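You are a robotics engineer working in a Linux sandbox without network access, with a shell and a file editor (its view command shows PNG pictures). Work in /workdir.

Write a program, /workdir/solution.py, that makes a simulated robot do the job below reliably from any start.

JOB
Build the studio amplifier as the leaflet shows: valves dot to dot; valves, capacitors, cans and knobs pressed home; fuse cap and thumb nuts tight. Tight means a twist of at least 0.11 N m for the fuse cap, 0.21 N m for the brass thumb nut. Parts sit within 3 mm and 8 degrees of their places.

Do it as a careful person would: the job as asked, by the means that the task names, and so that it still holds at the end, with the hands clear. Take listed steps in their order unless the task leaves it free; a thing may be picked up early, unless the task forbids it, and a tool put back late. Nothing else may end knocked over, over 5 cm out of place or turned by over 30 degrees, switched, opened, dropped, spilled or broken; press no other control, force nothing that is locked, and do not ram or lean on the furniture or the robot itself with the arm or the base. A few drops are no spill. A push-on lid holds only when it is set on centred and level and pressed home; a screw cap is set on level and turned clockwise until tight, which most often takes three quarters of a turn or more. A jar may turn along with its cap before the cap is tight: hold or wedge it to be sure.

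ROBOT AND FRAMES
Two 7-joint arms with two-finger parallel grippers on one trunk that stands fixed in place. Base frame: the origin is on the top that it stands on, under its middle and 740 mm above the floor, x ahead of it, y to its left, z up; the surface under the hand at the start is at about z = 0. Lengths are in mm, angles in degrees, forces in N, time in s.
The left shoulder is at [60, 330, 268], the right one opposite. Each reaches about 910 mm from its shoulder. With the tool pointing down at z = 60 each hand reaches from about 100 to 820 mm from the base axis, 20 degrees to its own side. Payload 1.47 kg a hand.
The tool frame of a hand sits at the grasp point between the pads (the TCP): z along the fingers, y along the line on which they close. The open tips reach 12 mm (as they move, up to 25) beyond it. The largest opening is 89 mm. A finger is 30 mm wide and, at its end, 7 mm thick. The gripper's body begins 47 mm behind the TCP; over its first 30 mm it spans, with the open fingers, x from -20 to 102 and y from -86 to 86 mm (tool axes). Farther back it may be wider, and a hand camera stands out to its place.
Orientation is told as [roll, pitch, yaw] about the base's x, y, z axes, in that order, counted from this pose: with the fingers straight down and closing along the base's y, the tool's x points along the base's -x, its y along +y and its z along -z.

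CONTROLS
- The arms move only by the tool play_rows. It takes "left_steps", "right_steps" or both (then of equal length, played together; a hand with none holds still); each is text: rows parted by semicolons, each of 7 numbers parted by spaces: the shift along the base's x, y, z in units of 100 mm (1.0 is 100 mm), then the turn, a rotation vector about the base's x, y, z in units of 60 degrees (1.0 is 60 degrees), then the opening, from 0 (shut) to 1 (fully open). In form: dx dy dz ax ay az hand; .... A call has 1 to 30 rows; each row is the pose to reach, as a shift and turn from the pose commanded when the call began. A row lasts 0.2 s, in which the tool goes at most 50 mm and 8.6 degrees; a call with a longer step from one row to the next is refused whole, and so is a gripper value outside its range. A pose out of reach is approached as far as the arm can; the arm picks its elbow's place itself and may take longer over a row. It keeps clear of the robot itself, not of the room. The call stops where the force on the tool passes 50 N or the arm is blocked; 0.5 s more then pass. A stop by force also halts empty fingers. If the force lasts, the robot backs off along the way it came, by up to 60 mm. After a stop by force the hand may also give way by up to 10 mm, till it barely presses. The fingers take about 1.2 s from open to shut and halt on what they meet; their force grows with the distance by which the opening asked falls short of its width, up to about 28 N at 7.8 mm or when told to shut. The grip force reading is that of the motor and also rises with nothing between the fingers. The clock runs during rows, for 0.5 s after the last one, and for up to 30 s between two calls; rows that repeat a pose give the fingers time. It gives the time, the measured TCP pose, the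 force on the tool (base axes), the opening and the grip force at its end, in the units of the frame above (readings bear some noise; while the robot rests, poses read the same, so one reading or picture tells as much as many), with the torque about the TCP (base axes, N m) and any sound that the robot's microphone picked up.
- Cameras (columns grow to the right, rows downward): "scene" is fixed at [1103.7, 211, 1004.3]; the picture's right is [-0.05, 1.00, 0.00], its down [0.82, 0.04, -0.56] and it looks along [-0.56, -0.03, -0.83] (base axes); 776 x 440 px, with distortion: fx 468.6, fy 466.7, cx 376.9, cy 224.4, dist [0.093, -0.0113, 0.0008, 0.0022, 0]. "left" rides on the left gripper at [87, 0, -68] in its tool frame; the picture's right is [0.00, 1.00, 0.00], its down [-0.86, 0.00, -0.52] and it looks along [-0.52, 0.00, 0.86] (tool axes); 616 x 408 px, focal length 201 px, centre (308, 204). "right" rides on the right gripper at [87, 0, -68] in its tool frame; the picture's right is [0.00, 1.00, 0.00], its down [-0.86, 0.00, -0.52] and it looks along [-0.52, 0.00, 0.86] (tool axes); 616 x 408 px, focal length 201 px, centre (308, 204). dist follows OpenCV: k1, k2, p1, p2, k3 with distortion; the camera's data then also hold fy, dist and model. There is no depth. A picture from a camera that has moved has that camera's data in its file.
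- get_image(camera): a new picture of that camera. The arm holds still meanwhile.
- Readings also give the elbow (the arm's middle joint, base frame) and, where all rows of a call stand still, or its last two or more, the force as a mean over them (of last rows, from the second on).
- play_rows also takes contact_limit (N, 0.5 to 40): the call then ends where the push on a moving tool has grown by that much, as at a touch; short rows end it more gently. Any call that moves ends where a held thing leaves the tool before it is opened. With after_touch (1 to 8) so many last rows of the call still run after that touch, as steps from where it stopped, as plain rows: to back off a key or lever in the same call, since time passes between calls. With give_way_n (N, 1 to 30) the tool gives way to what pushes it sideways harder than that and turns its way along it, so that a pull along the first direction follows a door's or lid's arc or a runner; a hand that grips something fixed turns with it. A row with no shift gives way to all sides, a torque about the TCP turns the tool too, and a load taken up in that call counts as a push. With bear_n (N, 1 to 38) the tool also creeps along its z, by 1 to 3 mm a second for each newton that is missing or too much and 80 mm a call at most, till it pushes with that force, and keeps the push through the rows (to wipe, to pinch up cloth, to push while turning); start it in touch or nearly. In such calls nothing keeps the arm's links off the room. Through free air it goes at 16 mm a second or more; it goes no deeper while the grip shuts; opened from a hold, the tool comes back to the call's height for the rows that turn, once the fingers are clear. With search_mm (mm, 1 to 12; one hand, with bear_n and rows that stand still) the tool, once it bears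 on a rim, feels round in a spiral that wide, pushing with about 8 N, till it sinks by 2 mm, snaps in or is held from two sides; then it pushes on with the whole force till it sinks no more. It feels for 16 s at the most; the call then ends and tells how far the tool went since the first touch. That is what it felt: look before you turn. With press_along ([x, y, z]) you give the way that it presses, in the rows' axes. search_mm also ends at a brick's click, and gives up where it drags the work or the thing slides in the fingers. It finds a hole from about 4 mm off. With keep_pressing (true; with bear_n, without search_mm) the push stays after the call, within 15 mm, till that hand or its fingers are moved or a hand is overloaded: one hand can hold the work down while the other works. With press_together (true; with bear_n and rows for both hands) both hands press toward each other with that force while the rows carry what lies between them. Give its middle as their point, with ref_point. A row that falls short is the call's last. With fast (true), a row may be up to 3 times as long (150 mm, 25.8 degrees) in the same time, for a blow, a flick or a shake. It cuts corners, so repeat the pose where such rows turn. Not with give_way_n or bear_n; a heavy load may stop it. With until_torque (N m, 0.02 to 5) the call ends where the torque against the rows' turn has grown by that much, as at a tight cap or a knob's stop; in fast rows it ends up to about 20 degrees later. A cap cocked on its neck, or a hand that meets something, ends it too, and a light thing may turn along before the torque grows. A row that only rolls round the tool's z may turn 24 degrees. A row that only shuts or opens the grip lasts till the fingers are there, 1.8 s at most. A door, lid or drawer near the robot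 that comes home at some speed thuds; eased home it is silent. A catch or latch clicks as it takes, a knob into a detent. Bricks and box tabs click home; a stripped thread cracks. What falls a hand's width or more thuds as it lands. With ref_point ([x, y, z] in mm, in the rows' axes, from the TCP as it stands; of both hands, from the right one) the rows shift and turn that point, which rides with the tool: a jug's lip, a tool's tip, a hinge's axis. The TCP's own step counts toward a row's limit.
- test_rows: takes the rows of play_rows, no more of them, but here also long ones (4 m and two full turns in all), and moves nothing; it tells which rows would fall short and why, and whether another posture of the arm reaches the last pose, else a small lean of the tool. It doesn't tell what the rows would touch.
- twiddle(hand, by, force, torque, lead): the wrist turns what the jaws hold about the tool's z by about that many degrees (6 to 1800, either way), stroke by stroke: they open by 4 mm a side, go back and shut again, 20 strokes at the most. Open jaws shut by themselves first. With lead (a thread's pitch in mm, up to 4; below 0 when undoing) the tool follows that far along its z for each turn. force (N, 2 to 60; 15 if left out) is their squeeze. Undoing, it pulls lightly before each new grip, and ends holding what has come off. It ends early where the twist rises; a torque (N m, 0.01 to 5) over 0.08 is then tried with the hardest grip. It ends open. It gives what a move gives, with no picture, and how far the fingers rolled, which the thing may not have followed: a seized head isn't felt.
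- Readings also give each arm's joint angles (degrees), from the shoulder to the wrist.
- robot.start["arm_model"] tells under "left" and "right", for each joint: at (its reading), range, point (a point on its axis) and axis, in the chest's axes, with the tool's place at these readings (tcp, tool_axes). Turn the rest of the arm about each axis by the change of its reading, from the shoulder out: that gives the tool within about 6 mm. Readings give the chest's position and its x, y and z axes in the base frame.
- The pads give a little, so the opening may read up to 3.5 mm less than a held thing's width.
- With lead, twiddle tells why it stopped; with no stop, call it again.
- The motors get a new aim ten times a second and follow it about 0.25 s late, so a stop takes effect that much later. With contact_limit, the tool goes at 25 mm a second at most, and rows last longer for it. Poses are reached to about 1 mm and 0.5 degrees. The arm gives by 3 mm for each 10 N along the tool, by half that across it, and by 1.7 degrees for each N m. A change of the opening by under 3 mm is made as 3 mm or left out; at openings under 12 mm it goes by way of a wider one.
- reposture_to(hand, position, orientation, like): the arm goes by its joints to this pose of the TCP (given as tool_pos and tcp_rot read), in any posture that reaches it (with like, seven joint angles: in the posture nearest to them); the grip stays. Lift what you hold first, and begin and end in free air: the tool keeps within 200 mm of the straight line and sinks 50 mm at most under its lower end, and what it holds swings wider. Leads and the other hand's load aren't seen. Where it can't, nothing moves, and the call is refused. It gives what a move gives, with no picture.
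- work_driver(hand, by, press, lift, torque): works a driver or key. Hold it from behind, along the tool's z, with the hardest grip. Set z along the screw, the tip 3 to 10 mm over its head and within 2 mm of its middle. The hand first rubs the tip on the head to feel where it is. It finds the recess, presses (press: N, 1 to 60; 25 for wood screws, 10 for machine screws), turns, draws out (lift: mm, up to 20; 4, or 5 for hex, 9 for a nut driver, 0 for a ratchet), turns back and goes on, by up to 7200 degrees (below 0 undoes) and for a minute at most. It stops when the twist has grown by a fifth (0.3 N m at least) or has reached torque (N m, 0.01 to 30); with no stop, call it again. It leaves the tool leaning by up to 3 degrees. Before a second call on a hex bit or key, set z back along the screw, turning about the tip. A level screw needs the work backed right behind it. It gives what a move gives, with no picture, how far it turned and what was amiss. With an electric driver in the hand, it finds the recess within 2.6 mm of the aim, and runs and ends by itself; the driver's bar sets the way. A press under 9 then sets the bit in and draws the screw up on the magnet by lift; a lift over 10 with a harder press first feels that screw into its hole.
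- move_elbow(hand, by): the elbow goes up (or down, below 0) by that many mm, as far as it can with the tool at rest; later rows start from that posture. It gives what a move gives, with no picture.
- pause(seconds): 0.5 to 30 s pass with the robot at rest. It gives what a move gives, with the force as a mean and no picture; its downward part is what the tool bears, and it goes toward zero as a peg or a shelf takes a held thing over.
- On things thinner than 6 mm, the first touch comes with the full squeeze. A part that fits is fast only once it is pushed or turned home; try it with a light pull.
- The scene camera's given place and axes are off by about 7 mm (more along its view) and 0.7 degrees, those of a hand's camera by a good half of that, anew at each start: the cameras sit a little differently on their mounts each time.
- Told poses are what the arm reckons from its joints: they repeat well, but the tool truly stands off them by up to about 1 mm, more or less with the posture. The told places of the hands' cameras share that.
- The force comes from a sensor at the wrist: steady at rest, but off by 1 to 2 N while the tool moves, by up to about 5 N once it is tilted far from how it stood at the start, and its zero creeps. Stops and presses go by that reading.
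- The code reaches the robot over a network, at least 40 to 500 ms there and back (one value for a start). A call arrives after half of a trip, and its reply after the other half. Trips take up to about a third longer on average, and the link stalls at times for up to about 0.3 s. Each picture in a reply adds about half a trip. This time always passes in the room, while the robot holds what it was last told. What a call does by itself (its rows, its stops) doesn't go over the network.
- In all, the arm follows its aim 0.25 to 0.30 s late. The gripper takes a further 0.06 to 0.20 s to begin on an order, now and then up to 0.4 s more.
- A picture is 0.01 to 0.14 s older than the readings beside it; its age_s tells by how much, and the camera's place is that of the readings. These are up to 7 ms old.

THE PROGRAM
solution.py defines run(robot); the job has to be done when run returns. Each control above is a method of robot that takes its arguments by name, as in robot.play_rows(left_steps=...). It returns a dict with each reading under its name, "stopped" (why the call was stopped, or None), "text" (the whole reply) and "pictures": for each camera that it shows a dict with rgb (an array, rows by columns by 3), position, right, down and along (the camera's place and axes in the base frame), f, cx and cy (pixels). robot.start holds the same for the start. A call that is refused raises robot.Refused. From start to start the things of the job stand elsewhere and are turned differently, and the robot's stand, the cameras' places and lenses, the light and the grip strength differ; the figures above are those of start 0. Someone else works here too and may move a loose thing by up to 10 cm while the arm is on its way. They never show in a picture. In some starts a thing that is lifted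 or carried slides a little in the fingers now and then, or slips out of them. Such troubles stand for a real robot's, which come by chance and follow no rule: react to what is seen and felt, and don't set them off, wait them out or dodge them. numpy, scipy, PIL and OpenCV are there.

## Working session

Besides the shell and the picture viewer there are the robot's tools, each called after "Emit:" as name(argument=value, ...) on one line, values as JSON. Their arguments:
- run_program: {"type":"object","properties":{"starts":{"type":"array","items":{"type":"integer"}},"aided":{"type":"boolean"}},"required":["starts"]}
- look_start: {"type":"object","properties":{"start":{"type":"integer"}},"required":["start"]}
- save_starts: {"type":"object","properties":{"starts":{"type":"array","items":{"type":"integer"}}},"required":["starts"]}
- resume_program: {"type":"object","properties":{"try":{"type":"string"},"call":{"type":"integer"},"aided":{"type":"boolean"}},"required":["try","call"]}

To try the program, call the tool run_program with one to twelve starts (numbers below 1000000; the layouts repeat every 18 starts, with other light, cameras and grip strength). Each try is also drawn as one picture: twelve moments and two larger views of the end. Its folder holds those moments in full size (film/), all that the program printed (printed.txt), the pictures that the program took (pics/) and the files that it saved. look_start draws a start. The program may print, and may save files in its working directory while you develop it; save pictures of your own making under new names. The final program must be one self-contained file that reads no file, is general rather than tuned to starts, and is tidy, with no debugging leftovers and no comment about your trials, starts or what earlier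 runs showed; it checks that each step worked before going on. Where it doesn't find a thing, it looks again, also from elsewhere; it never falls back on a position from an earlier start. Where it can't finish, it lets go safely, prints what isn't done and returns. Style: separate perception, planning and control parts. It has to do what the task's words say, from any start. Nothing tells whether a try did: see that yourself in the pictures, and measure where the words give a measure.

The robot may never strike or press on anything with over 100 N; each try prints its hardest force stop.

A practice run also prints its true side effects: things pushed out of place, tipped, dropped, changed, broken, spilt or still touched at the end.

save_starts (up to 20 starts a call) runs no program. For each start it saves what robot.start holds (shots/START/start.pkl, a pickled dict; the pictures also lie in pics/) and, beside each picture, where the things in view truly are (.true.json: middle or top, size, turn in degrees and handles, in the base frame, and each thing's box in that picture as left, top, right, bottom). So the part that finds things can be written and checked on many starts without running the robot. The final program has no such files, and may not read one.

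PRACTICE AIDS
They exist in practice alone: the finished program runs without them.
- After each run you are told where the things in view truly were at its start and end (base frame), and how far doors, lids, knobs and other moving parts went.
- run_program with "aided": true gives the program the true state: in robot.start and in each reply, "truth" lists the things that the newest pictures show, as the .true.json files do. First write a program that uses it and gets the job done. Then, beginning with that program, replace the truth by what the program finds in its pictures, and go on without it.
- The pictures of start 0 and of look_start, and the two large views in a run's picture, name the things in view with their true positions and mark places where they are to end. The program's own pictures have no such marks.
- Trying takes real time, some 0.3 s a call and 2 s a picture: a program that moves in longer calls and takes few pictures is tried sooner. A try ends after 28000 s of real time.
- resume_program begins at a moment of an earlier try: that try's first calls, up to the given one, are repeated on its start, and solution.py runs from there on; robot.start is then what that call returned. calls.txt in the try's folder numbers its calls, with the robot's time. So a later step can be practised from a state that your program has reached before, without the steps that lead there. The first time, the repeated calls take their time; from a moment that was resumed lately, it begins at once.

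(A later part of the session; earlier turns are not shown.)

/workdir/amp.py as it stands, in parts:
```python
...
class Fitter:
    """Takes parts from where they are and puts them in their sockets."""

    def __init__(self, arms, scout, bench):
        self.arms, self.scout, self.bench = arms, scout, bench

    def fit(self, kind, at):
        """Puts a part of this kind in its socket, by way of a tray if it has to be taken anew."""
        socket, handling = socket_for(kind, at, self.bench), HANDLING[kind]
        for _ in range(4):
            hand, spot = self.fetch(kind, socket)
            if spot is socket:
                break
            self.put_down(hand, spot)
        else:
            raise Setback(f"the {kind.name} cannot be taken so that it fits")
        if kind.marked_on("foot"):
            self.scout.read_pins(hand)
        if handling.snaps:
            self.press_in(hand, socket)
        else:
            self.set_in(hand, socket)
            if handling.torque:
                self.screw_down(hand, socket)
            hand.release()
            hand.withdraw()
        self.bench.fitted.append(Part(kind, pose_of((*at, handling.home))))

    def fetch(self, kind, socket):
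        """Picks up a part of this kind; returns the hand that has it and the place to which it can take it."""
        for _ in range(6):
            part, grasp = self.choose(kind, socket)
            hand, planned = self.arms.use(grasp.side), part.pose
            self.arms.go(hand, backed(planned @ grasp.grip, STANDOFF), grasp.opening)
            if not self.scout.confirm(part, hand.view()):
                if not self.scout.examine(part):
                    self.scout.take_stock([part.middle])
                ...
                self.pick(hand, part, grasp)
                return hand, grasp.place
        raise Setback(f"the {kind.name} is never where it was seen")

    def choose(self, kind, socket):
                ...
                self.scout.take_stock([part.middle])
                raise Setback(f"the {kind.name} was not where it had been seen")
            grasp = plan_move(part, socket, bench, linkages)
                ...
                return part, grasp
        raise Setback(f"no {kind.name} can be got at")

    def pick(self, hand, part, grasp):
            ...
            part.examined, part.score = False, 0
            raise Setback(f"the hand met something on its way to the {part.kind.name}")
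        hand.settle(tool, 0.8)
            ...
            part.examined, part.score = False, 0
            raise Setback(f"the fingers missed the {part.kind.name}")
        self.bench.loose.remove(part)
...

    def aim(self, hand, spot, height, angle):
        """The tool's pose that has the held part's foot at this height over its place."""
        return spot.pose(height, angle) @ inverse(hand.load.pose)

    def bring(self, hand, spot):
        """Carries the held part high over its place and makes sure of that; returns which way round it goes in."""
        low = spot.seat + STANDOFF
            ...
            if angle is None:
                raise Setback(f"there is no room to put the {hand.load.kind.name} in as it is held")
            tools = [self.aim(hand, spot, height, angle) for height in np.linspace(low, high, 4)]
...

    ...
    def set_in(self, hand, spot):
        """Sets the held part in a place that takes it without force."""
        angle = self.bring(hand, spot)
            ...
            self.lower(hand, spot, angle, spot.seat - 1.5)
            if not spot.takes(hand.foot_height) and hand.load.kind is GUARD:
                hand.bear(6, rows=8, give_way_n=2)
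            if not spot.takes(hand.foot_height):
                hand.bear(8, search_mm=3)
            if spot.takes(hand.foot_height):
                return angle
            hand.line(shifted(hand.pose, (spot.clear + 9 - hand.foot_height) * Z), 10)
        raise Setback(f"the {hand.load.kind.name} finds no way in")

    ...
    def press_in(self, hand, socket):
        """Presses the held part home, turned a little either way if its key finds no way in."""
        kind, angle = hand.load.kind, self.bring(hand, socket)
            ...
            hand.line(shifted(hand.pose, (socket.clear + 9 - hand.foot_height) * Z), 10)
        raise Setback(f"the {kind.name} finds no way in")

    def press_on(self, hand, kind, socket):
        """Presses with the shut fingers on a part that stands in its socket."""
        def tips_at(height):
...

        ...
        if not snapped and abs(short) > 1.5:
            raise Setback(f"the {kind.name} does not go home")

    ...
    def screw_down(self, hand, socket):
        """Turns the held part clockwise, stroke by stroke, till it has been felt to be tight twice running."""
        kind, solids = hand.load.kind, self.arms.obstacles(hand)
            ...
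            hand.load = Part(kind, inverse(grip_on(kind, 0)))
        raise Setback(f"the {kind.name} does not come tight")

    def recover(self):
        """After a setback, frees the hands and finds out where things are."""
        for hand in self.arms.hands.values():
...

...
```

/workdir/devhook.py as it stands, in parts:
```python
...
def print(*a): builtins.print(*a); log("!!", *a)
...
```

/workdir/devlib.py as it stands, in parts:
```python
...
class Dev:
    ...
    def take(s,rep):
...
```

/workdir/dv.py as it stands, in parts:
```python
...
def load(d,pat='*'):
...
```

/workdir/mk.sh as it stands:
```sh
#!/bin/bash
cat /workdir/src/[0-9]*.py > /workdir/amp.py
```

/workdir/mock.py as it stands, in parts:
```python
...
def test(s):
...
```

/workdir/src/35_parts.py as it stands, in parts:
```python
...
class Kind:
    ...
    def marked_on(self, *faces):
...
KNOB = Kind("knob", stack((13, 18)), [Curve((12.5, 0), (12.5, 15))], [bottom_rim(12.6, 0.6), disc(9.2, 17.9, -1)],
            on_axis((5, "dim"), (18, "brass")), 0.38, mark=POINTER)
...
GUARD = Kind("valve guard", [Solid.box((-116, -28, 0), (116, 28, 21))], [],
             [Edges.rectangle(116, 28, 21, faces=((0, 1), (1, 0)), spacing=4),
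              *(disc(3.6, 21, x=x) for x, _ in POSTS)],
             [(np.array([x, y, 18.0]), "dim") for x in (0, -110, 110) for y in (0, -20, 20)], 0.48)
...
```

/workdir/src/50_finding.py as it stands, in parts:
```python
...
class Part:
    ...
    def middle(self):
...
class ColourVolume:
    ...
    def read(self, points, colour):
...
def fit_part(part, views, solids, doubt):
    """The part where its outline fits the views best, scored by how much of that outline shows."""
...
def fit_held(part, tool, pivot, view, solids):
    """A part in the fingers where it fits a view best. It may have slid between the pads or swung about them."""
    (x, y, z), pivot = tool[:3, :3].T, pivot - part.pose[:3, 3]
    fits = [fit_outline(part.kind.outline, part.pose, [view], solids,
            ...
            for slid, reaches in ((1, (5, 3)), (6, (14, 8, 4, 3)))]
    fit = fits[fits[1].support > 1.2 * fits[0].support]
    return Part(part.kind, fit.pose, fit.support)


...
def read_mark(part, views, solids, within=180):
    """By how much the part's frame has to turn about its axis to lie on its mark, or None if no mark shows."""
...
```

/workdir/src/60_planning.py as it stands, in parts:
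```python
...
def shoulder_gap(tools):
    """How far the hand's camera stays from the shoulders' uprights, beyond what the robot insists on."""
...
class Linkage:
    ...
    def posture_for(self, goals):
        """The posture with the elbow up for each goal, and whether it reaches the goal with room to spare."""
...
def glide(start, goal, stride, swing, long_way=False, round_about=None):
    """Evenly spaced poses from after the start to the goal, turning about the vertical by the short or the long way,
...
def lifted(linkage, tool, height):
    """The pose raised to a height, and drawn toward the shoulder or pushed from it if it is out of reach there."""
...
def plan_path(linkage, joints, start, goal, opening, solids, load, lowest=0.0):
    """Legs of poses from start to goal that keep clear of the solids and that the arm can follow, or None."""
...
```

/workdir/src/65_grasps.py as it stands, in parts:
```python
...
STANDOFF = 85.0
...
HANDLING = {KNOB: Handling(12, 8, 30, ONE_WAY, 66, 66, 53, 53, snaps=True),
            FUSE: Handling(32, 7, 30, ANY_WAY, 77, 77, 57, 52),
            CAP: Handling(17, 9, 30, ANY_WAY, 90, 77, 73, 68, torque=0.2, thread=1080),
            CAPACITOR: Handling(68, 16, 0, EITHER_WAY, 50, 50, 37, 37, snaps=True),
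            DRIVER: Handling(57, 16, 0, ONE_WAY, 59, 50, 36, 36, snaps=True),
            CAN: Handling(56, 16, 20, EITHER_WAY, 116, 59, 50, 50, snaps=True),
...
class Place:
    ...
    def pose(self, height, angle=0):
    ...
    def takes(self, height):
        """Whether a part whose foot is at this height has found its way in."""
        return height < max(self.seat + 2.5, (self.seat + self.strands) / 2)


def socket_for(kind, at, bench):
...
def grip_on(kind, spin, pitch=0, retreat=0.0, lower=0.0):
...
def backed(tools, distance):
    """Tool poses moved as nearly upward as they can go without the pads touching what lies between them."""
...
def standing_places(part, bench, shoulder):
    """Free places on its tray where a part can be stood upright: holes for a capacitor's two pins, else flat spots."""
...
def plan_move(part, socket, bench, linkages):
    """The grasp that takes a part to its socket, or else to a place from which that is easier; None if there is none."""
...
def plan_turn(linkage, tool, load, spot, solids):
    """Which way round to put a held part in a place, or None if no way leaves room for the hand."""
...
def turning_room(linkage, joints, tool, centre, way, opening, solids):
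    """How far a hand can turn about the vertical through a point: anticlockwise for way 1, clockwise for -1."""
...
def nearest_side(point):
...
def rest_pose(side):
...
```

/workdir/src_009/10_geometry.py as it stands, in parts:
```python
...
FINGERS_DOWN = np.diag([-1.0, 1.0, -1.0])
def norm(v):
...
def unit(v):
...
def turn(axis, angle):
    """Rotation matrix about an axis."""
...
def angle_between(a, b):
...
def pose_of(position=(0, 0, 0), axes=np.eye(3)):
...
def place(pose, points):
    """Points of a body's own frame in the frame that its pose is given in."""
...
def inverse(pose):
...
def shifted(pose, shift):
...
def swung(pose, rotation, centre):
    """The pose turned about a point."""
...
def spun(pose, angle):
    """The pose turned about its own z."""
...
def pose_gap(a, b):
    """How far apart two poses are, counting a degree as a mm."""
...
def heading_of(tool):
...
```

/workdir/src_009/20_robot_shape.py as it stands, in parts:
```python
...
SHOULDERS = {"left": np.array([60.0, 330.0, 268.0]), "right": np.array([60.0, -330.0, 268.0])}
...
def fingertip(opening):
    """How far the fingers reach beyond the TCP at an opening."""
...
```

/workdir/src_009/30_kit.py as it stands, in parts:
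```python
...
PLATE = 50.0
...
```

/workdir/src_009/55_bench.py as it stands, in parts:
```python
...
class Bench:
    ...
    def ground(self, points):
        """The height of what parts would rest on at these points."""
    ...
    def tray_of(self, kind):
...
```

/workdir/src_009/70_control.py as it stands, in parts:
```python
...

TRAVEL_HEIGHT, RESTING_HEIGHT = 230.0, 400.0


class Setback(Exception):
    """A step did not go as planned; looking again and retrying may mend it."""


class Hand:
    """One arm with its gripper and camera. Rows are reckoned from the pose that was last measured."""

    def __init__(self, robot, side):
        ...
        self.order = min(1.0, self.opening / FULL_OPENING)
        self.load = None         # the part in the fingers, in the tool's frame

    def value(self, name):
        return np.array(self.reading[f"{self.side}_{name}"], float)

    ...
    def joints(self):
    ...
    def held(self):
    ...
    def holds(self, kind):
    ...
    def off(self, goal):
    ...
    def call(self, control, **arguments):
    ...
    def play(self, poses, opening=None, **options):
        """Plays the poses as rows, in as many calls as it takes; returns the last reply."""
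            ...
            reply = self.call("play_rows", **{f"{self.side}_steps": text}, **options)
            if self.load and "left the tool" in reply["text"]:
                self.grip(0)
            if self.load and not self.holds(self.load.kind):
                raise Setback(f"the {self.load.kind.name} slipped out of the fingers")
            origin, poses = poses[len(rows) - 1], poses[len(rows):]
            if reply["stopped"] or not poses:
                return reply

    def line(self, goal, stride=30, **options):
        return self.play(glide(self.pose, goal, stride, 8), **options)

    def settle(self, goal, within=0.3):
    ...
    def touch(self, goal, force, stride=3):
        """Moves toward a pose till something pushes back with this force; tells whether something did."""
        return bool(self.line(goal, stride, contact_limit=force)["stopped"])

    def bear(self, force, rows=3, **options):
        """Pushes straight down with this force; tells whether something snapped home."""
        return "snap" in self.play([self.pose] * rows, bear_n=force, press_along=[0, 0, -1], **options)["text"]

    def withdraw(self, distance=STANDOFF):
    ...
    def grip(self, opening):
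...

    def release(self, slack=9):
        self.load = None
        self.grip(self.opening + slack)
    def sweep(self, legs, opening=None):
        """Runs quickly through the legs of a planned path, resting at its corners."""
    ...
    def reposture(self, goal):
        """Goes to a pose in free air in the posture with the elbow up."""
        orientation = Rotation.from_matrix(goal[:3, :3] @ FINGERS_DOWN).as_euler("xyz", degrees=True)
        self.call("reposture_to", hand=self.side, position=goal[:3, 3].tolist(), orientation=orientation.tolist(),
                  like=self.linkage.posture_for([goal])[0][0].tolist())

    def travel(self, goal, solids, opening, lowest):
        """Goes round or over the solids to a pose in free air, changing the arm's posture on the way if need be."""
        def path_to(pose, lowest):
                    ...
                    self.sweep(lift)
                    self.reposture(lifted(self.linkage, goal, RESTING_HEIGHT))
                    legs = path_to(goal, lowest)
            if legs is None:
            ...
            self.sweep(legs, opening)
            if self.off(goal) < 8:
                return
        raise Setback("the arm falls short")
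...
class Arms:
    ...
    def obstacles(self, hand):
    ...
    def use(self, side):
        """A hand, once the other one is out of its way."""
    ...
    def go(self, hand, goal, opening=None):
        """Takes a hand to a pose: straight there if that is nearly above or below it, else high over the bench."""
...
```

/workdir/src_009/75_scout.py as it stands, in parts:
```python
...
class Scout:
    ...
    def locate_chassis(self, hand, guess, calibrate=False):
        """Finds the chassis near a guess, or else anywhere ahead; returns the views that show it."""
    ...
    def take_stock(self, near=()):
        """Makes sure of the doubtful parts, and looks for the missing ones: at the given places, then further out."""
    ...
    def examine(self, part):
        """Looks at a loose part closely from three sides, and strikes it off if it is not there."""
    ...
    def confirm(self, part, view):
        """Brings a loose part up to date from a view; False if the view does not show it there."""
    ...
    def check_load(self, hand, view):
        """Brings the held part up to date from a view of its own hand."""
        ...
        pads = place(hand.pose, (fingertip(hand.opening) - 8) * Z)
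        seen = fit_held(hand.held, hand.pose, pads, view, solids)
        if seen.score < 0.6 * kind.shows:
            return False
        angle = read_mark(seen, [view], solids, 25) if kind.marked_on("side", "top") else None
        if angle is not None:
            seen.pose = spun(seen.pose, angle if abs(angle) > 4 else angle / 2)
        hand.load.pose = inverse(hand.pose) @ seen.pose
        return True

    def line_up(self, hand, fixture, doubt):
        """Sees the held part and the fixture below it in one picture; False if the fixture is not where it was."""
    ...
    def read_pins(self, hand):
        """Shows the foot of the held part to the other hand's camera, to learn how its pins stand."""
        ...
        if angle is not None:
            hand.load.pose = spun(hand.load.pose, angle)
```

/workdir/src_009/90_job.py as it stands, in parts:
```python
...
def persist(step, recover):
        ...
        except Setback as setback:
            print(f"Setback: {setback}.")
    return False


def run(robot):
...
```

```bash
cd /workdir; python - <<'E'
def sub(f,a,b):
    s=open('src/'+f).read(); assert s.count(a)==1,(f,a,s.count(a)); open('src/'+f,'w').write(s.replace(a,b))
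sub('65_grasps.py','''        return height < max(self.seat + 2.5, (self.seat + self.strands) / 2)
''','''        return self.seat == self.strands or height < max(self.seat + 2.5, (self.seat + self.strands) / 2)
''')
F='70_control.py'
sub(F,'''TRAVEL_HEIGHT, RESTING_HEIGHT = 230.0, 400.0
''','''TRAVEL_HEIGHT, RESTING_HEIGHT = 230.0, 400.0
SIDE_GIVE = 0.2              # mm by which a hand is steered for each newton that pushes it sideways
SPLAY = 0.19                 # mm by which a hand moves away from its shoulder for each newton that it bears
''')
sub(F,'''    """A step did not go as planned; looking again and retrying may mend it."""
''','''    """A step did not go as planned; looking again and retrying may mend it."""


class Impasse(Setback):
    """A step did not go as planned, and retrying would only do harm."""
''')
sub(F,'''        self.load = None         # the part in the fingers, in the tool's frame
''','''        self.load = None         # the part in the fingers, in the tool's frame
        self.taken = None        # the load as it was taken, or as it came to rest after it slid
        self.snapped = False     # whether the load has been heard to snap home
''')
sub(F,'''            if self.load and "left the tool" in reply["text"]:
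''','''            self.snapped |= "heard: snap" in reply["text"]
            if self.load and "left the tool" in reply["text"]:
''')
sub(F,'''    def line(self, goal, stride=30, **options):
        return self.play(glide(self.pose, goal, stride, 8), **options)
''','''    def line(self, goal, stride=30):
        if self.play(glide(self.pose, goal, stride, 8))["stopped"]:
            raise Setback("the hand was stopped on its way")
''')
sub(F,'''        return bool(self.line(goal, stride, contact_limit=force)["stopped"])

    def bear(self, force, rows=3, **options):
        """Pushes straight down with this force; tells whether something snapped home."""
        return "snap" in self.play([self.pose] * rows, bear_n=force, press_along=[0, 0, -1], **options)["text"]
''','''        return bool(self.play(glide(self.pose, goal, stride, 8), contact_limit=force)["stopped"])

    def search(self, force, reach):
        """Bears down and feels round for a way in; tells whether there was one."""
        return bool(self.play([self.pose] * 3, bear_n=force, press_along=[0, 0, -1], search_mm=reach)["stopped"])

    def push(self, force, axes):
        """Bears straight down with this force, steering so that the arm's own give puts no side load on the work."""
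        felt, outward = self.value("contact_force"), unit((self.pose[:3, 3] - SHOULDERS[self.side]) * (1, 1, 0))
        aside = SIDE_GIVE * felt * (1, 1, 0) - SPLAY * (force - felt[2]) * outward
        self.play([pose_of(self.pose[:3, 3] + aside, axes)] * 4, bear_n=force, press_along=[0, 0, -1])

    def roll(self, centre, angle, step=20, **options):
        """Turns about the vertical through a point; tells whether something stopped it."""
        tool = self.pose
        if angle_between(tool[:3, 2], -Z) > 1.5 or norm((tool[:3, 3] - centre)[:2]) > 4:
            step = min(step, 8)
        angles = np.linspace(0, angle, int(np.ceil(abs(angle) / step)) + 1)[1:]
        return len(angles) > 0 and bool(self.play([swung(tool, turn(Z, a), centre) for a in angles], **options)["stopped"])
''')
sub(F,'''    def release(self, slack=9):
''','''    def take(self, load):
        """Shuts the fingers on a part, given in the tool's frame; tells whether they have it."""
        self.grip(0)
        if self.holds(load.kind):
            self.load, self.taken, self.snapped = load, load.pose, False
        return self.load is not None

    def release(self, slack=9):
''')
sub(F,'''        """Goes to a pose in free air in the posture with the elbow up."""
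        orientation = Rotation.from_matrix(goal[:3, :3] @ FINGERS_DOWN).as_euler("xyz", degrees=True)
        self.call("reposture_to", hand=self.side, position=goal[:3, 3].tolist(), orientation=orientation.tolist(),
                  like=self.linkage.posture_for([goal])[0][0].tolist())
''','''        """Goes to a pose in free air in the posture with the elbow up; tells whether the arm found a way."""
        orientation = Rotation.from_matrix(goal[:3, :3] @ FINGERS_DOWN).as_euler("xyz", degrees=True)
        try:
            self.call("reposture_to", hand=self.side, position=goal[:3, 3].tolist(), orientation=orientation.tolist(),
                      like=self.linkage.posture_for([goal])[0][0].tolist())
        except Setback:
            return False
        return True
''')
sub(F,'''                    self.reposture(lifted(self.linkage, goal, RESTING_HEIGHT))
''','''                    high = lifted(self.linkage, goal, RESTING_HEIGHT)
                    if not self.reposture(high) and self.reposture(rest_pose(self.side)):
                        self.reposture(high)
''')
sub(F,'''            if self.off(goal) < 8:
''','''            if self.load and not self.holds(self.load.kind):
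                raise Setback(f"the {self.load.kind.name} slipped out of the fingers")
            if self.off(goal) < 8:
''')
sub(F,'''            if self.load and not self.holds(self.load.kind):
                raise Setback(f"the {self.load.kind.name} slipped out of the fingers")
            if self.off(goal) < 8:
''','''            if self.off(goal) < 8:
''')

F='50_finding.py'
sub(F,'''    """A part in the fingers where it fits a view best. It may have slid between the pads or swung about them."""
''','''    """A part in the fingers where it fits a view best, and whether it has slid between the pads or swung about them."""
''')
sub(F,'''    fit = fits[fits[1].support > 1.2 * fits[0].support]
    return Part(part.kind, fit.pose, fit.support)
''','''    slid = fits[1].support > 1.2 * fits[0].support
    return Part(part.kind, fits[slid].pose, fits[slid].support), slid
''')
F='75_scout.py'
sub(F,'''        seen = fit_held(hand.held, hand.pose, pads, view, solids)
        if seen.score < 0.6 * kind.shows:
            return False
        angle = read_mark(seen, [view], solids, 25) if kind.marked_on("side", "top") else None
        if angle is not None:
            seen.pose = spun(seen.pose, angle if abs(angle) > 4 else angle / 2)
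        hand.load.pose = inverse(hand.pose) @ seen.pose
        return True
''','''        seen, slid = fit_held(Part(kind, hand.pose @ hand.taken), hand.pose, pads, view, solids)
        if seen.score < 0.6 * kind.shows:
            return False
        if slid:
            hand.taken = inverse(hand.pose) @ seen.pose
        angle = read_mark(seen, [view], solids, 25) if kind.marked_on("side", "top") else None
        if angle is not None:
            seen.pose = spun(seen.pose, angle if abs(angle) > 4 or kind is KNOB else angle / 2)
        hand.load.pose = inverse(hand.pose) @ seen.pose
        return True

    def read_pointer(self, hand, knob):
        """By how much a knob between a hand's open fingers is turned from the pose given for it."""
        view, solids = hand.view(), self.bench.solids()
        return read_mark(fit_part(knob, [view], solids, 2), [view], solids, 60) or 0
''')
sub(F,'''            hand.load.pose = spun(hand.load.pose, angle)
''','''            hand.load.pose, hand.taken = spun(hand.load.pose, angle), spun(hand.taken, angle)
''')
E
cat > src/80_fitter.py <<'E'
# ======================================================================================================================
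# Control: handling the parts
# ======================================================================================================================

PRESSING_FORCES = (8, 13, 18, 23, 28, 33, 37)


class Fitter:
    """Takes parts from where they are and puts them in their sockets."""

    def __init__(self, arms, scout, bench):
        self.arms, self.scout, self.bench = arms, scout, bench
        self.source = None       # the part that was last picked up, as it lay before

    def fit(self, kind, at):
        """Puts a part of this kind in its socket, by way of a tray if it has to be taken anew."""
        socket, handling = socket_for(kind, at, self.bench), HANDLING[kind]
        for _ in range(5):
            hand, spot = self.fetch(kind, socket)
            if spot is socket:
                break
            self.put_down(hand, spot)
        else:
            raise Setback(f"the {kind.name} cannot be taken so that it fits")
        if kind.marked_on("foot"):
            self.scout.read_pins(hand)
        if handling.snaps:
            self.press_in(hand, socket)
        else:
            self.set_in(hand, socket)
            if handling.torque:
                self.screw_down(hand, socket)
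            hand.release()
        self.bench.fitted.append(Part(kind, pose_of((*at, handling.home))))
        with suppress(Setback):
            hand.withdraw()

    def fetch(self, kind, socket):
        """Picks up a part of this kind; returns the hand that has it and the place to which it can take it."""
        for _ in range(6):
            part, grasp = self.choose(kind, socket)
            hand, planned = self.arms.use(grasp.side), part.pose
            try:
                self.arms.go(hand, backed(planned @ grasp.grip, STANDOFF), grasp.opening)
                if not self.scout.confirm(part, hand.view()):
                    if not self.scout.examine(part):
                        self.scout.take_stock([part.middle])
                elif pose_gap(planned @ grasp.grip, part.pose @ grasp.grip) < 8:
                    self.pick(hand, part, grasp)
                    return hand, grasp.place
            except Setback:
                part.failed += (grasp,)
                raise
        raise Setback(f"the {kind.name} is never where it was seen")

    def choose(self, kind, socket):
        """The part of this kind to take, and the grasp for it: one that is in the way, else one that is easy to take."""
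        bench = self.bench
        home = nearest_side(bench.tray_of(kind).pose[:3, 3])
        linkages = {side: self.arms.hands[side].linkage for side in sorted(SHOULDERS, key=lambda side: side != home)}
        parts = [part for part in bench.loose if part.kind is kind]
        for part in sorted(parts, key=lambda part: (bench.ground(part.middle[None])[0] < PLATE, not part.upright)):
            if not part.examined and kind.marked_on("side") and not self.scout.examine(part):
                self.scout.take_stock([part.middle])
                raise Setback(f"the {kind.name} was not where it had been seen")
            grasp = plan_move(part, socket, bench, linkages)
            if grasp:
                return part, grasp
        raise Setback(f"no {kind.name} can be got at")

    def pick(self, hand, part, grasp):
        tool = part.pose @ grasp.grip
        hand.line(backed(tool, STANDOFF - 15))
        if abs(hand.opening - grasp.opening) > 3:
            hand.grip(grasp.opening)
        if hand.touch(tool, 6, stride=5) and hand.off(tool) > 2:
            part.examined, part.score = False, 0
            raise Setback(f"the hand met something on its way to the {part.kind.name}")
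        hand.settle(tool, 0.8)
        if not hand.take(Part(part.kind, inverse(grasp.grip), examined=part.examined and part.upright)):
            hand.grip(grasp.opening)
            part.examined, part.score = False, 0
            raise Setback(f"the fingers missed the {part.kind.name}")
        self.bench.loose.remove(part)
        self.source = part
        hand.line(shifted(hand.pose, STANDOFF * Z), 15)

    def aim(self, hand, spot, height, angle):
        """The tool's pose that has the held part's foot at this height over its place."""
        return spot.pose(height, angle) @ inverse(hand.load.pose)

    def bring(self, hand, spot):
        """Carries the held part high over its place and makes sure of that; returns which way round it goes in."""
        low = spot.seat + STANDOFF
        high = max(low, *(shape.pose[2, 3] + shape.half[2] + 15 for shape in spot.fixture.shapes))
        for _ in range(3):
            solids = self.arms.obstacles(hand)
            angle = plan_turn(hand.linkage, hand.pose, hand.load, spot, solids)
            if angle is None:
                raise Setback(f"there is no room to put the {hand.load.kind.name} in as it is held")
            tools = [self.aim(hand, spot, height, angle) for height in np.linspace(low, high, 4)]
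            self.arms.go(hand, tools[max(np.flatnonzero(hand.linkage.posture_for(tools)[1]), default=0)])
            planned = self.aim(hand, spot, spot.seat, angle)
            if not self.scout.line_up(hand, spot.fixture, 6) and spot.fixture is self.bench.chassis:
                self.scout.locate_chassis(hand, None)
            elif pose_gap(planned, self.aim(hand, spot, spot.seat, angle)) < 7:
                break
        if HANDLING[hand.load.kind].torque and spot.fixture is self.bench.chassis:
            back = turning_room(hand.linkage, hand.joints, planned, spot.pose(0)[:3, 3], 1, hand.opening + 9, solids)
            hand.roll(hand.held.pose[:3, 3], back)
            angle += back
        return angle

    def lower(self, hand, spot, angle):
        """Lines the held part up by sight just over its place, and lowers it till it touches."""
        if hand.touch(self.aim(hand, spot, spot.clear + 9, angle), 6, stride=5):
            raise Setback(f"something is in the {hand.load.kind.name}'s way")
        self.scout.line_up(hand, spot.fixture, 2)
        hand.settle(self.aim(hand, spot, spot.clear + 6, angle))
        if spot.clear - spot.strands < 30 or not hand.touch(self.aim(hand, spot, spot.strands + 8, angle), 3, stride=5):
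            hand.touch(self.aim(hand, spot, spot.seat - 3, angle), 3)

    def raise_off(self, hand, spot):
        hand.line(shifted(hand.pose, (spot.clear + 9 - hand.foot_height) * Z), 10)

    def set_in(self, hand, spot):
        """Sets the held part in a place that takes it without force."""
        angle = self.bring(hand, spot)
        for _ in range(3):
            self.lower(hand, spot, angle)
            axes = hand.pose[:3, :3]
            for force in (5, 8, 2) if not spot.takes(hand.foot_height) else ():
                hand.push(force, axes)
            if not spot.takes(hand.foot_height):
                hand.search(8, 3)
            if spot.takes(hand.foot_height):
                return angle
            self.raise_off(hand, spot)
        raise Setback(f"the {hand.load.kind.name} finds no way in")

    def put_down(self, hand, spot):
        angle = self.set_in(hand, spot)
        self.bench.loose.append(Part(hand.load.kind, spot.pose(spot.seat, angle), examined=hand.load.examined))
        hand.release(12)
        hand.withdraw()

    def press(self, hand, socket, foot, sure=True):
        """Presses harder and harder on a part, whose foot is this far below the hand, till it snaps home.
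        Unless it is sure to be in its socket, it is pressed hard only once it has begun to sink."""
        axes = hand.pose[:3, :3]
        for force in PRESSING_FORCES:
            hand.push(force, axes)
            height = hand.pose[2, 3] - foot
            if hand.snapped or height < socket.seat - 4 or force > 15 and not sure and height > socket.strands - 4:
                break
        hand.push(2, axes)

    def press_in(self, hand, socket):
        """Presses the held part home, turned a little either way if its key finds no way in."""
        kind, angle = hand.load.kind, self.bring(hand, socket)
        for extra in (0, 4, -4, 8, -8):
            self.lower(hand, socket, angle + extra)
            foot = hand.pose[2, 3] - hand.foot_height
            if not hand.snapped:
                self.press(hand, socket, foot, sure=False)
            if not hand.snapped and not socket.takes(hand.foot_height) and hand.search(10, 4) and not hand.snapped:
                self.press(hand, socket, foot)
            if not hand.snapped:
                self.scout.check_load(hand, hand.view())
            if hand.snapped or socket.takes(hand.foot_height):
                break
            self.raise_off(hand, socket)
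        else:
            raise Setback(f"the {kind.name} finds no way in")
        standing = Part(kind, socket.pose(max(hand.foot_height, socket.seat), angle), examined=True)
        hand.release()
        if not hand.snapped:
            self.bench.loose.append(standing)
            self.press_on(hand, kind, socket)
            self.bench.loose.remove(standing)
        elif kind is KNOB:
            self.true_up(hand, Part(kind, socket.pose(socket.seat)))

    def press_on(self, hand, kind, socket):
        """Presses with the shut fingers on a part that stands in its socket."""
        def tips_at(height):
            return pose_of(socket.pose(height + kind.height)[:3, 3] - fingertip(0) * hand.pose[:3, 2], hand.pose[:3, :3])

        hand.withdraw(60)
        hand.line(tips_at(socket.strands + 15))
        hand.grip(0)
        hand.touch(tips_at(socket.seat - 3), 3)
        foot = tips_at(socket.seat)[2, 3] - socket.seat
        self.press(hand, socket, foot)
        if not hand.snapped and abs(hand.pose[2, 3] - foot - socket.seat) > 1.5:
            raise Setback(f"the {kind.name} does not go home")

    def true_up(self, hand, knob):
        """Turns a knob that has been pressed home till its pointer stands right."""
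        centre = knob.pose[:3, 3]
        for _ in range(2):
            error = self.scout.read_pointer(hand, knob)
            if abs(error) < 4:
                return
            spin = heading_of(inverse(spun(knob.pose, error)) @ hand.pose)
            hand.roll(centre, 22.5 - spin % 45)
            hand.grip(0)
            hand.roll(centre, -error, 2, until_torque=0.25)
            hand.release()

    def screw_down(self, hand, socket):
        """Turns the held part clockwise, stroke by stroke, till it has been felt to be tight twice running."""
        kind, solids = hand.load.kind, self.arms.obstacles(hand)
        handling, centre = HANDLING[kind], (socket.pose(0)[:3, 3] + hand.held.pose[:3, 3]) / 2 * (1, 1, 0)
        turned = stops = 0
        for _ in range(40):
            room, before = turning_room(hand.linkage, hand.joints, hand.pose, centre, -1, kind.width + 9, solids), hand.pose
            stopped = hand.roll(centre, -room, 8 if stops else 20, bear_n=4, until_torque=handling.torque)
            if stopped and turned < handling.thread / 2 - room:
                stopped = hand.roll(centre, 60) and False
            turned += (heading_of(before) - heading_of(hand.pose) + 59) % 360 - 59
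            stops = stops + 1 if stopped else 0
            if stops == 2:
                return
            if turned > 1.3 * handling.thread + 400:
                break
            height = np.interp(turned, (0, handling.thread), (handling.seat, handling.home))
            centre = self.shift_grip(hand, centre + height * Z, 60 if stops else 300, solids) * (1, 1, 0)
        if hand.touch(shifted(hand.pose, 12 * Z), 9):
            hand.release()
            raise Impasse(f"the {kind.name} does not come tight")
        self.source.examined = hand.load.examined = False
        raise Setback(f"the {kind.name} does not take the thread")

    def shift_grip(self, hand, foot, most, solids):
        """Lets go of a part that stands on its thread, turns back and takes it again; returns where it was felt."""
        kind = hand.load.kind
        hand.release()
        tool = pose_of(foot) @ grip_on(kind, heading_of(hand.pose))
        hand.line(shifted(tool, 3 * Z))
        back = min(most, turning_room(hand.linkage, hand.joints, tool, foot, 1, kind.width + 9, solids))
        hand.roll(foot, back, 40, fast=True)
        hand.settle(swung(tool, turn(Z, back), foot), 0.7)
        before = hand.pose
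        if not hand.take(Part(kind, inverse(grip_on(kind, 0)))):
            hand.grip(kind.width + 9)
            raise Setback(f"the {kind.name} is gone from its thread")
        closing = before[:3, 1]
        return foot + closing * (closing @ (hand.pose[:3, 3] - foot)) * 0.7

    def recover(self):
        """After a setback, frees the hands and finds out where things are."""
        for hand in self.arms.hands.values():
            if hand.load and not hand.holds(hand.load.kind):
                lost, hand.load = hand.held.middle, None
                hand.withdraw(max(TRAVEL_HEIGHT - hand.pose[2, 3], 10))
                self.scout.take_stock([lost, self.source.middle])
            elif hand.load:
                self.put_back(hand)
            elif hand.pose[2, 3] < TRAVEL_HEIGHT - 40:
                hand.withdraw()
        self.scout.take_stock()

    def put_back(self, hand):
        """Stands the held part on its tray, or else lays it where it came from."""
        bench, part = self.bench, self.source
        hand.line(shifted(hand.pose, max(200 - hand.foot_height, 0) * Z), 15)
        self.scout.check_load(hand, hand.view())
        for spot in standing_places(hand.held, bench, SHOULDERS[hand.side]):
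            if plan_turn(hand.linkage, hand.pose, hand.load, spot, self.arms.obstacles(hand)) is not None:
                return self.put_down(hand, spot)
        tool = part.pose @ inverse(hand.load.pose)
        self.arms.go(hand, shifted(tool, STANDOFF * Z))
        hand.touch(shifted(tool, -2 * Z), 3, stride=4)
        bench.loose.append(Part(part.kind, hand.held.pose, score=0))
        hand.release(12)
        hand.withdraw()


E
sed -n 1,22p src/10_geometry.py; cat mock.py | head -70
```

```text
"""Builds the studio amplifier of the leaflet with two arms.

The file has five parts: geometry, the kit's dimensions, perception, planning and control, followed by the job itself.
Lengths are in mm and angles in degrees; a pose is a 4 x 4 matrix in the base frame unless something else is said.
"""
from dataclasses import dataclass, field, replace
from functools import cached_property, lru_cache
from itertools import product

import cv2
import numpy as np
from scipy import ndimage
from scipy.spatial.transform import Rotation

# ======================================================================================================================
# Geometry
# ======================================================================================================================

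X, Y, Z = np.eye(3)
FINGERS_DOWN = np.diag([-1.0, 1.0, -1.0])


"kinematic stand-in for the robot: checks row limits, reach and the program's logic"
from lay import *
import amp
class Fake:
    class Refused(Exception): pass
    def __init__(s,st,L):
        s.start=st;s.L=L;s.t=0;s.n=0;s.pics=0;s.repo=0;s.short=0
        s.q={k:np.array(st[k+'_joint angles']) for k in L};s.T={k:L[k].forward(s.q[k][None])[0][0] for k in L};s.w={k:88.8 for k in L};s.width=0
        s.start={**st,**s.rep()}
    def rep(s,stop=None):
        r=dict(stopped=stop,text='',time_s=s.t)
        for k in s.L:
            r[k+'_tool_pos']=s.T[k][:3,3];r[k+'_tcp_rot']=Rotation.from_matrix(s.T[k][:3,:3]@FINGERS_DOWN).as_euler('xyz',degrees=True);r[k+'_joint angles']=s.q[k];r[k+'_width']=s.w[k]
            r[k+'_contact_force']=r[k+'_wrist_torque']=[0,0,0]
        return r
    def play_rows(s,left_steps=None,right_steps=None,fast=False,**kw):
        k='left' if left_steps else 'right';rows=np.array([r.split() for r in (left_steps or right_steps).split(';')],float);T0=s.T[k];prev=T0;s.n+=1;s.t+=.8
        assert len(rows)<=30
        for r in rows:
            T=pose_of(T0[:3,3]+100*r[:3],Rotation.from_rotvec(60*r[3:6],degrees=True).as_matrix()@T0[:3,:3]);rv=rotation_vector(T[:3,:3]@prev[:3,:3].T);d=norm(T[:3,3]-prev[:3,3])
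            lim=25.8 if fast else 24 if norm(np.cross(rv,T[:3,2]))<1 else 8.6
            assert d<=(150 if fast else 50) and norm(rv)<=lim,(d,rv,fast)
            q,miss=s.L[k].solve(s.q[k][None],T[None],12);s.q[k]=q[0];prev=T;s.t+=.2
            s.T[k]=T if miss[0]<3 else s.L[k].forward(q)[0][0]
        s.short+=miss[0]>=3;s.w[k]=rows[-1,6]*88.8 or s.width
        return s.rep()
    def reposture_to(s,hand,position,orientation,like):
        s.repo+=1;s.t+=3;s.q[hand]=np.array(like);s.T[hand]=pose_of(position,Rotation.from_euler('xyz',orientation,degrees=True).as_matrix()@FINGERS_DOWN);return s.rep()
def test(s):
    b,L,st=layout(s);R=Fake(st,L);arms=Arms(R,b);sc=Scout(arms,b);F=Fitter(arms,sc,b);out=[]
    for K in b.missing: b.loose.append(Part(K,b.tray_of(K).pose@pose_of((-60,100,6))))
    def view(h,p=None): R.pics+=1;R.t+=.4;return 1
    Hand.view=view;amp.fit_part=lambda p,*a:replace(p,score=1);amp.read_mark=lambda *a:0
    sc.confirm=lambda *a:True;sc.check_load=lambda *a:True;sc.line_up=lambda h,*a:h.view() is not None
    pick=F.pick
    def mypick(h,p,g): R.width=p.kind.width;pick(h,p,g)
    F.pick=mypick
    def touch(h,goal,f,stride=3): h.line(goal,stride);return bool(h.load)
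    Hand.touch=touch;Hand.bear=lambda h,*a,**k:True
    roll=F.roll;turned=[]
    def myroll(h,c,a,*x,**k):
        roll(h,c,a,*x,**k)
        if k:
            turned.append(-a)
            if len(turned)>1 and sum(turned)>600: h.load.pose=inverse(h.pose)@pose_of((*c[:2],HANDLING[h.load.kind].home));return True
    F.roll=myroll
    for side in('right','left'):
        h=arms.use(side);n=[len(sc.look_round(h,place(b.chassis.pose,PLATE*Z),300,50*b.chassis.pose[:3,0]))]
        n+=[len(sc.look_round(h,place(t.pose,TRAY_TOP*Z),330)) for t in b.trays.values() if nearest_side(t.pose[:3,3])==side];out.append(str(n))
    sc.take_stock()
    for K,at in STEPS:
        turned.clear();r0=R.repo
        try: F.fit(K,at)
        except Setback as e:
            out.append(f'{K.name}: {e}');break
        if turned: out.append(str(turned[:2]))
        if R.repo>r0: out.append(f'{K.name[:3]}R{R.repo-r0}')
    print(s,f't{R.t:.0f} calls{R.n} pics{R.pics} short{R.short}',*out,flush=True)
for s in map(int,sys.argv[1:]): test(s)
```

```bash
cd /workdir; grep -c "give_" runs/009*/log.txt | tr '\n' ' '; echo; grep -h -A30 "STEP valve guard" runs/009_start{36,38,47,48,52}/log.txt | grep "conta=3\|bear_\|LOAD" | sed -e 's/  */ /g; s/, /,/g' | cut -c1-150 | head -16; python - <<'E'
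def sub(f,a,b):
    s=open('src/'+f).read(); assert s.count(a)==1,(f,a,s.count(a)); open('src/'+f,'w').write(s.replace(a,b))
F='80_fitter.py'
sub(F,'''            if stopped and turned < handling.thread / 2 - room:
                stopped = hand.roll(centre, 60) and False
            turned += (heading_of(before) - heading_of(hand.pose) + 59) % 360 - 59
            stops = stops + 1 if stopped else 0
''','''            turned += (heading_of(before) - heading_of(hand.pose) + 30) % 360 - 30
            cocked = stopped and turned < handling.thread / 2
            if cocked:
                hand.roll(centre, 60)
                turned -= 60
            stops = stops + 1 if stopped and not cocked else 0
''')
sub(F,'hand.roll(foot, back, 40, fast=True)','hand.roll(foot, back, 23)')
sub(F,'part.pose @ grasp.grip) < 8:','part.pose @ grasp.grip) < 6:')
sub(F,'''            axes = hand.pose[:3, :3]
            for force in (5, 8, 2) if not spot.takes(hand.foot_height) else ():
                hand.push(force, axes)
''','')
sub('10_geometry.py','from dataclasses','from contextlib import suppress\nfrom dataclasses')
sub('90_job.py','''            print(f"Setback: {setback}.")
''','''            print(f"Setback: {setback}.")
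            if isinstance(setback, Impasse):
                break
''')
s=open('mock.py').read()
a=s.index('    def touch(h,goal');b=s.index("    for side in('right','left')")
s=s[:a]+'''    def touch(h,goal,f,stride=3): h.line(goal,stride);return bool(h.load) and f==3 and stride==3
    Hand.touch=touch
    def push(h,*a): h.snapped=True
    Hand.push=push;turned=[];sc.read_pointer=lambda *a:0
    def myroll(h,c,a,*x,**k):
        ROLL(h,c,a,*x,**k)
        if 'bear_n' in k:
            turned.append(-a)
            if sum(turned)>HANDLING[h.load.kind].thread: return True
    Hand.roll=myroll
'''+s[b:]
s=s.replace('def test(s):','ROLL=Hand.roll\ndef test(s):')
open('mock.py','w').write(s)
E
./mk.sh; export OMP_NUM_THREADS=1 OPENBLAS_NUM_THREADS=1; (python mock.py 0 1 2 3 4 5 6 7 8 > o1.txt 2>&1 & python mock.py 9 10 11 12 13 14 15 16 17 > o2.txt 2>&1; wait); cat o1.txt o2.txt | cut -c1-220
```

```text
runs/009_start36/log.txt:0 runs/009_start37/log.txt:0 runs/009_start38/log.txt:0 runs/009_start39/log.txt:0 runs/009_start40/log.txt:0 runs/009_start45/log.txt:0 runs/009_start46/log.txt:0 runs/009_start47/log.txt:1 runs/009_start48/log.txt:0 runs/009_start49/log.txt:0 runs/009_start50/log.txt:0 runs/009_start52/log.txt:0 
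LOAD valve guard True 0.72 e[-0.1 -0.4 -1.4] yaw-0.1 tilt0.4/1 mark - in tool [-2.4 0.6 28.5] [ 10.2 0. -56.1]
LOAD valve guard True 0.69 e[ 0.2 -0.9 -1.4] yaw0.1 tilt0.2/0 mark - in tool [-2.3 0.7 28.6] [ 10.4 -0. -56. ]
 #212 t370 l play9 conta=3 p[397.4 135.1 180. ] h-134.8 l10.3 F[ 0.2 -0.2 -1.5] T[0.03,0.04,0.02] w56.1 foot151.4
LOAD valve guard True 0.66 e[ 0.1 0.9 -1.1] yaw-0.1 tilt2.2/2 mark - in tool [-3.1 -0.3 36.1] [ 7.2 -0.1 -56.5]
LOAD valve guard True 0.70 e[ 0.1 -0.2 -1.2] yaw-0.6 tilt0.4/0 mark - in tool [-3.5 -0. 36.2] [ 7.2 -0.1 -56.5]
LOAD valve guard True 0.64 e[-0. 0.8 -0.8] yaw-0.6 tilt0.1/0 mark - in tool [-3.5 -0.4 36.4] [ 7.3 -0. -56.5]
 #258 t399 l play9 conta=3 p[398.7 137.1 187.5] h-134.7 l7.1 F[ 0.2 -0.1 -0.2] T[-0.06,0.02,-0.03] w56.1 foot150.9
LOAD valve guard True 0.69 e[ 0.9 -0.4 -1.4] yaw0.4 tilt0.1/0 mark - in tool [-2.5 0.3 27.9] [ 9.8 0. -56.2]
LOAD valve guard True 0.72 e[ 1.5 0.3 -1.1] yaw-0.1 tilt0.2/0 mark - in tool [-2.3 0.2 27.9] [ 9.9 -0. -56.1]
 #156 t303 l play9 conta=3 p[398.4 135.4 189.8] h-134.3 l9.9 F[ 0.5 0.5 -1.7] T[-0.02,0.12,-0.04] w56.0 foot161.9 ['stopped in row 7: CONTACT']
 #157 t305 l play8 bear_=6,give_=2 p[399.4 135.6 176.5] h-134.6 l10.0 F[-1.1 4.1 5.6] T[-0.01,0.09,-0.29] w56.0 foot148.6
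LOAD valve guard True 0.81 e[-0.7 -0.2 -0.2] yaw-0.1 tilt0.4/0 mark - in tool [-1.7 -0.5 27.9] [ 10. 0. -56.1]
LOAD valve guard True 0.82 e[-0.8 0.2 -0.1] yaw0.5 tilt0.3/0 mark - in tool [-1.8 -0.7 27.4] [ 9.8 0. -56.1]
 #401 t960 l play9 conta=3 p[396.8 134.9 177.8] h-135.1 l9.8 F[ 0. 0.2 -2.7] T[-0.01,-0.01,0.02] w56.0 foot150.5
LOAD valve guard True 0.77 e[ 0.7 -0.3 0.7] yaw-0.4 tilt0.5/1 mark - in tool [-3.5 -0.7 33. ] [ 9.6 0.1 -56.2]
LOAD valve guard True 0.78 e[1.1 0.7 0.4] yaw-0.3 tilt0.4/0 mark - in tool [-3.9 -0.8 32.6] [ 9.6 0.2 -56.2]
0 t1069 calls483 pics94 short0 [5, 5] [5, 5] knoR1 [60, 300] capR1 capR2 driR1 shiR1 recR2 outR2 [290, 290] [270, 270]
1 t1046 calls464 pics94 short0 [5, 5] [5, 5] knoR1 [60, 290] capR2 capR1 shiR2 recR3 outR1 valR1 [300, 300] [270, 270]
2 t987 calls452 pics88 short0 [5, 5] [5, 5] knoR1 [10, 290] capR1 capR1 shiR1 shiR1 recR3 [290, 290] [270, 270]
3 t1076 calls484 pics100 short2 [5, 5] [5, 5] knoR1 [10, 290] capR1 driR2 recR2 [300, 300] [280, 280]
4 t1135 calls504 pics106 short0 [5, 5] [5, 5] [10, 300] fusR1 capR2 capR2 driR1 driR2 shiR1 outR1 [300, 300] [270, 270]
5 t1070 calls480 pics97 short3 [5, 5] [5, 5] knoR1 [10, 300] capR1 driR1 driR1 shiR1 recR2 outR2 [300, 290] [290, 280]
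6 t1044 calls480 pics94 short1 [5, 5] [5, 5] [10, 300] fusR1 capR1 driR1 shiR1 recR2 [300, 300] [300, 290]
7 t367 calls154 pics43 short0 [5, 5] [5, 5] [10, 290] capR1 capacitor: there is no clear way for the hand
8 t1011 calls455 pics91 short0 [5, 5] [5, 5] knoR1 [70, 290] capR1 capR1 driR2 driR1 shiR1 recR1 [300, 300] [300, 280]
9 t1102 calls498 pics97 short0 [5, 5] [5, 5] knoR1 [60, 300] capR3 driR2 shiR1 recR2 [290, 290] [260, 260]
10 t1068 calls487 pics97 short0 [5, 5] [5, 5] knoR1 [10, 300] capR2 driR1 shiR1 recR2 outR1 [290, 290] [290, 280]
11 t990 calls447 pics88 short0 [5, 5] [5, 5] knoR1 [10, 300] capR1 capR1 driR2 driR1 shiR1 recR2 [300, 300] [270, 270]
12 t1100 calls483 pics100 short0 [5, 5] [5, 5] knoR1 [60, 290] capR1 driR2 driR1 shiR1 recR2 outR1 [300, 300] [270, 270]
13 t1135 calls500 pics103 short0 [5, 5] [5, 5] knoR1 [10, 290] capR4 driR3 driR2 recR1 valR1 [300, 300] [270, 280]
14 t1012 calls470 pics88 short0 [5, 5] [5, 5] knoR1 fusR1 [10, 290] capR1 capR1 shiR1 recR1 outR1 [290, 290] [270, 280] thuR1
15 t1001 calls452 pics88 short0 [5, 5] [5, 5] [10, 300] capR1 capR1 driR2 driR1 shiR1 recR2 outR1 [300, 300] [280, 290]
16 t1067 calls481 pics94 short0 [5, 5] [5, 5] knoR1 [80, 240] capR1 capR1 driR1 driR1 shiR1 recR2 outR1 [300, 290] thuR1 [280, 270]
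17 t1050 calls467 pics94 short0 [5, 5] [5, 5] knoR1 [60, 290] capR2 capR1 driR1 driR1 shiR1 recR1 [300, 300] [290, 280]
```

```bash
cd /workdir; export OMP_NUM_THREADS=1 OPENBLAS_NUM_THREADS=1; python - <<'E'
def sub(f,a,b):
    s=open('src/'+f).read(); assert s.count(a)==1,(f,a,s.count(a)); open('src/'+f,'w').write(s.replace(a,b))
sub('80_fitter.py','''            if not spot.takes(hand.foot_height):
                hand.search(8, 3)
''','''            if not spot.takes(hand.foot_height) and hand.load.kind is GUARD:
                hand.nestle(6)
            if not spot.takes(hand.foot_height):
                hand.search(8, 3)
''')
sub('70_control.py','''    def push(self''','''    def nestle(self, force):
        """Bears down, giving way to whatever guides the load."""
        self.play([self.pose] * 8, bear_n=force, press_along=[0, 0, -1], give_way_n=2)

    def push(self''')
E
./mk.sh; cat > t.py <<'E'
import sys; sys.argv=['x']
from mock import *
old=amp.plan_path
def pp(l,j,s,g,o,so,lo,low=0):
    r=old(l,j,s,g,o,so,lo,low)
    if r is None: print('nopath',s[:3,3],heading_of(s),g[:3,3],heading_of(g),angle_between(g[:3,2],-Z),j.round(),shoulder_gap(np.array([s,g])),low,l.posture_for([g]))
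    return r
amp.plan_path=pp
test(7)
E
python t.py 2>&1 | tail -5 | cut -c1-300
```

```text
nopath [ 329.05 -327.94  116.02] -47.99988160014147 [ 293.99 -183.29  173.17] -168.0 50.0 [  79.   -6.  -95.  140.   16.   76. -155.] [ 70.44 194.63] 230.0 (array([[ 23.72,   8.69,   0.  , 121.23,   9.08,  99.37,   9.08]]), array([ True]))
nopath [ 329.05 -327.94  116.02] -47.99988160014147 [ 329.05 -327.94  400.  ] -47.99988160014147 40.99994544136625 [  79.   -6.  -95.  140.   16.   76. -155.] [70.44 70.44] 0 (array([[ -19.63,  -12.58,    0.  ,  105.16,   21.79,  122.87, -145.59]]), array([ True]))
7 t367 calls154 pics43 short0 [5, 5] [5, 5] [10, 290] capR1 capacitor: there is no clear way for the hand
```

```bash
cd /workdir; export OMP_NUM_THREADS=1 OPENBLAS_NUM_THREADS=1; cat runs/009*/log.txt | grep -o " q\[.*\]" | sed 's/\].*//; s/ q\[//' | awk '{a=$3<0?-$3:$3; n++; if(a>45)b++; if(a>60)c++; if(a>75)d++} END{print n,b,c,d}'; python - <<'E'
def sub(f,a,b):
    s=open('src/'+f).read(); assert s.count(a)==1,(f,a,s.count(a)); open('src/'+f,'w').write(s.replace(a,b))
s=open('src/70_control.py').read()
a=s.index('    def travel(');b=s.index('    def view(')
s=s[:a]+'''    def path_to(self, goal, solids, opening=None, lowest=0.0):
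        width = max(self.opening, opening or 0)
        return plan_path(self.linkage, self.joints, self.pose, goal, width, solids, self.cargo, lowest)

    def unwind(self, goal, solids):
        """Goes up, and by its joints to a pose high over a goal."""
        top, high = (lifted(self.linkage, pose, RESTING_HEIGHT) for pose in (self.pose, goal))
        legs = self.path_to(top, solids)
        if legs is None:
            self.touch(top, 8, stride=5)
        else:
            self.sweep(legs)
        if self.pose[2, 3] > RESTING_HEIGHT - 80 and not self.reposture(high) and self.reposture(rest_pose(self.side)):
            self.reposture(high)

    def travel(self, goal, solids, opening, lowest):
        """Goes round or over the solids to a pose in free air, changing the arm's posture on the way if need be."""
        for again in (False, True):
            legs = self.path_to(goal, solids, opening, lowest)
            if again or legs is None or abs(self.joints[2]) > 35:
                self.unwind(goal, solids)
                legs = self.path_to(goal, solids, opening, lowest)
            if legs is None:
                raise Setback("there is no clear way for the hand")
            self.sweep(legs, opening)
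            if self.off(goal) < 8 and (again or abs(self.joints[2]) < 65):
                return
        raise Setback("the arm falls short")

'''+s[b:]
open('src/70_control.py','w').write(s)
E
./mk.sh; python mock.py 7 13
```

```text
1851 62 14 2
7 t1085 calls484 pics94 short0 [5, 5] [5, 5] [10, 290] capR1 capR3 driR2 driR1 shiR1 recR2 outR1 [300, 300] [300, 290]
13 t1132 calls499 pics103 short0 [5, 5] [5, 5] knoR1 [10, 290] capR4 driR2 driR1 recR1 valR1 [300, 300] [270, 280]
```

```bash
cd /workdir; export OMP_NUM_THREADS=1 OPENBLAS_NUM_THREADS=1; cat > t.py <<'E'
from dv import *
import collections
for r in ('runs/009_start52','runs/009_start36'):
    c=collections.Counter()
    for f in sorted(glob.glob(r+'/p[0-9]*.pkl')):
        p=pickle.load(open(f,'rb'))
        for t in p['truth'] or []:
            if 'nut' in t['name'] or 'fuse' in t['name']: c[(t['name'],f.split('_')[-1][:-4])]+=1
    print({k:v for k,v in c.items() if 'nut' in k[0]}, sum(v for k,v in c.items() if 'cartr' in k[0]))
print([t for t in p['truth'] if 'nut' in t['name'] or 'knob' in t['name']][:2])
E
python t.py; cat tr.py | head -20
```

```text
{} 98
{} 62
[{'name': 'fluted knob', 'centre': [442.0, 84.0, 62.0], 'size': [26.0, 26.0, 18.0], 'yaw': 42.0, 'tilt': 0, 'foot_top_z': [53.0, 71.0]}, {'name': 'fluted knob', 'centre': [476.0, 118.0, 62.0], 'size': [26.0, 26.0, 18.0], 'yaw': 46.0, 'tilt': 0, 'foot_top_z': [53.0, 71.0]}]
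import pickle,glob,sys,numpy as np
d,name=sys.argv[1:3];zmin=float(sys.argv[3]) if len(sys.argv)>3 else -1;last=None
for f in sorted(glob.glob(f'runs/{d}/p[0-9]*.pkl')):
    tr=pickle.load(open(f,'rb'))['truth'] or []
    c=sorted((*map(int,t['centre']),int(t['yaw']),int(t['tilt'])) for t in tr if name in t['name'] and t['centre'][2]>zmin)
    if c and c!=last and not set(c)<=set(last or []): print(f.split('/')[-1][1:-4],*c);last=c
```

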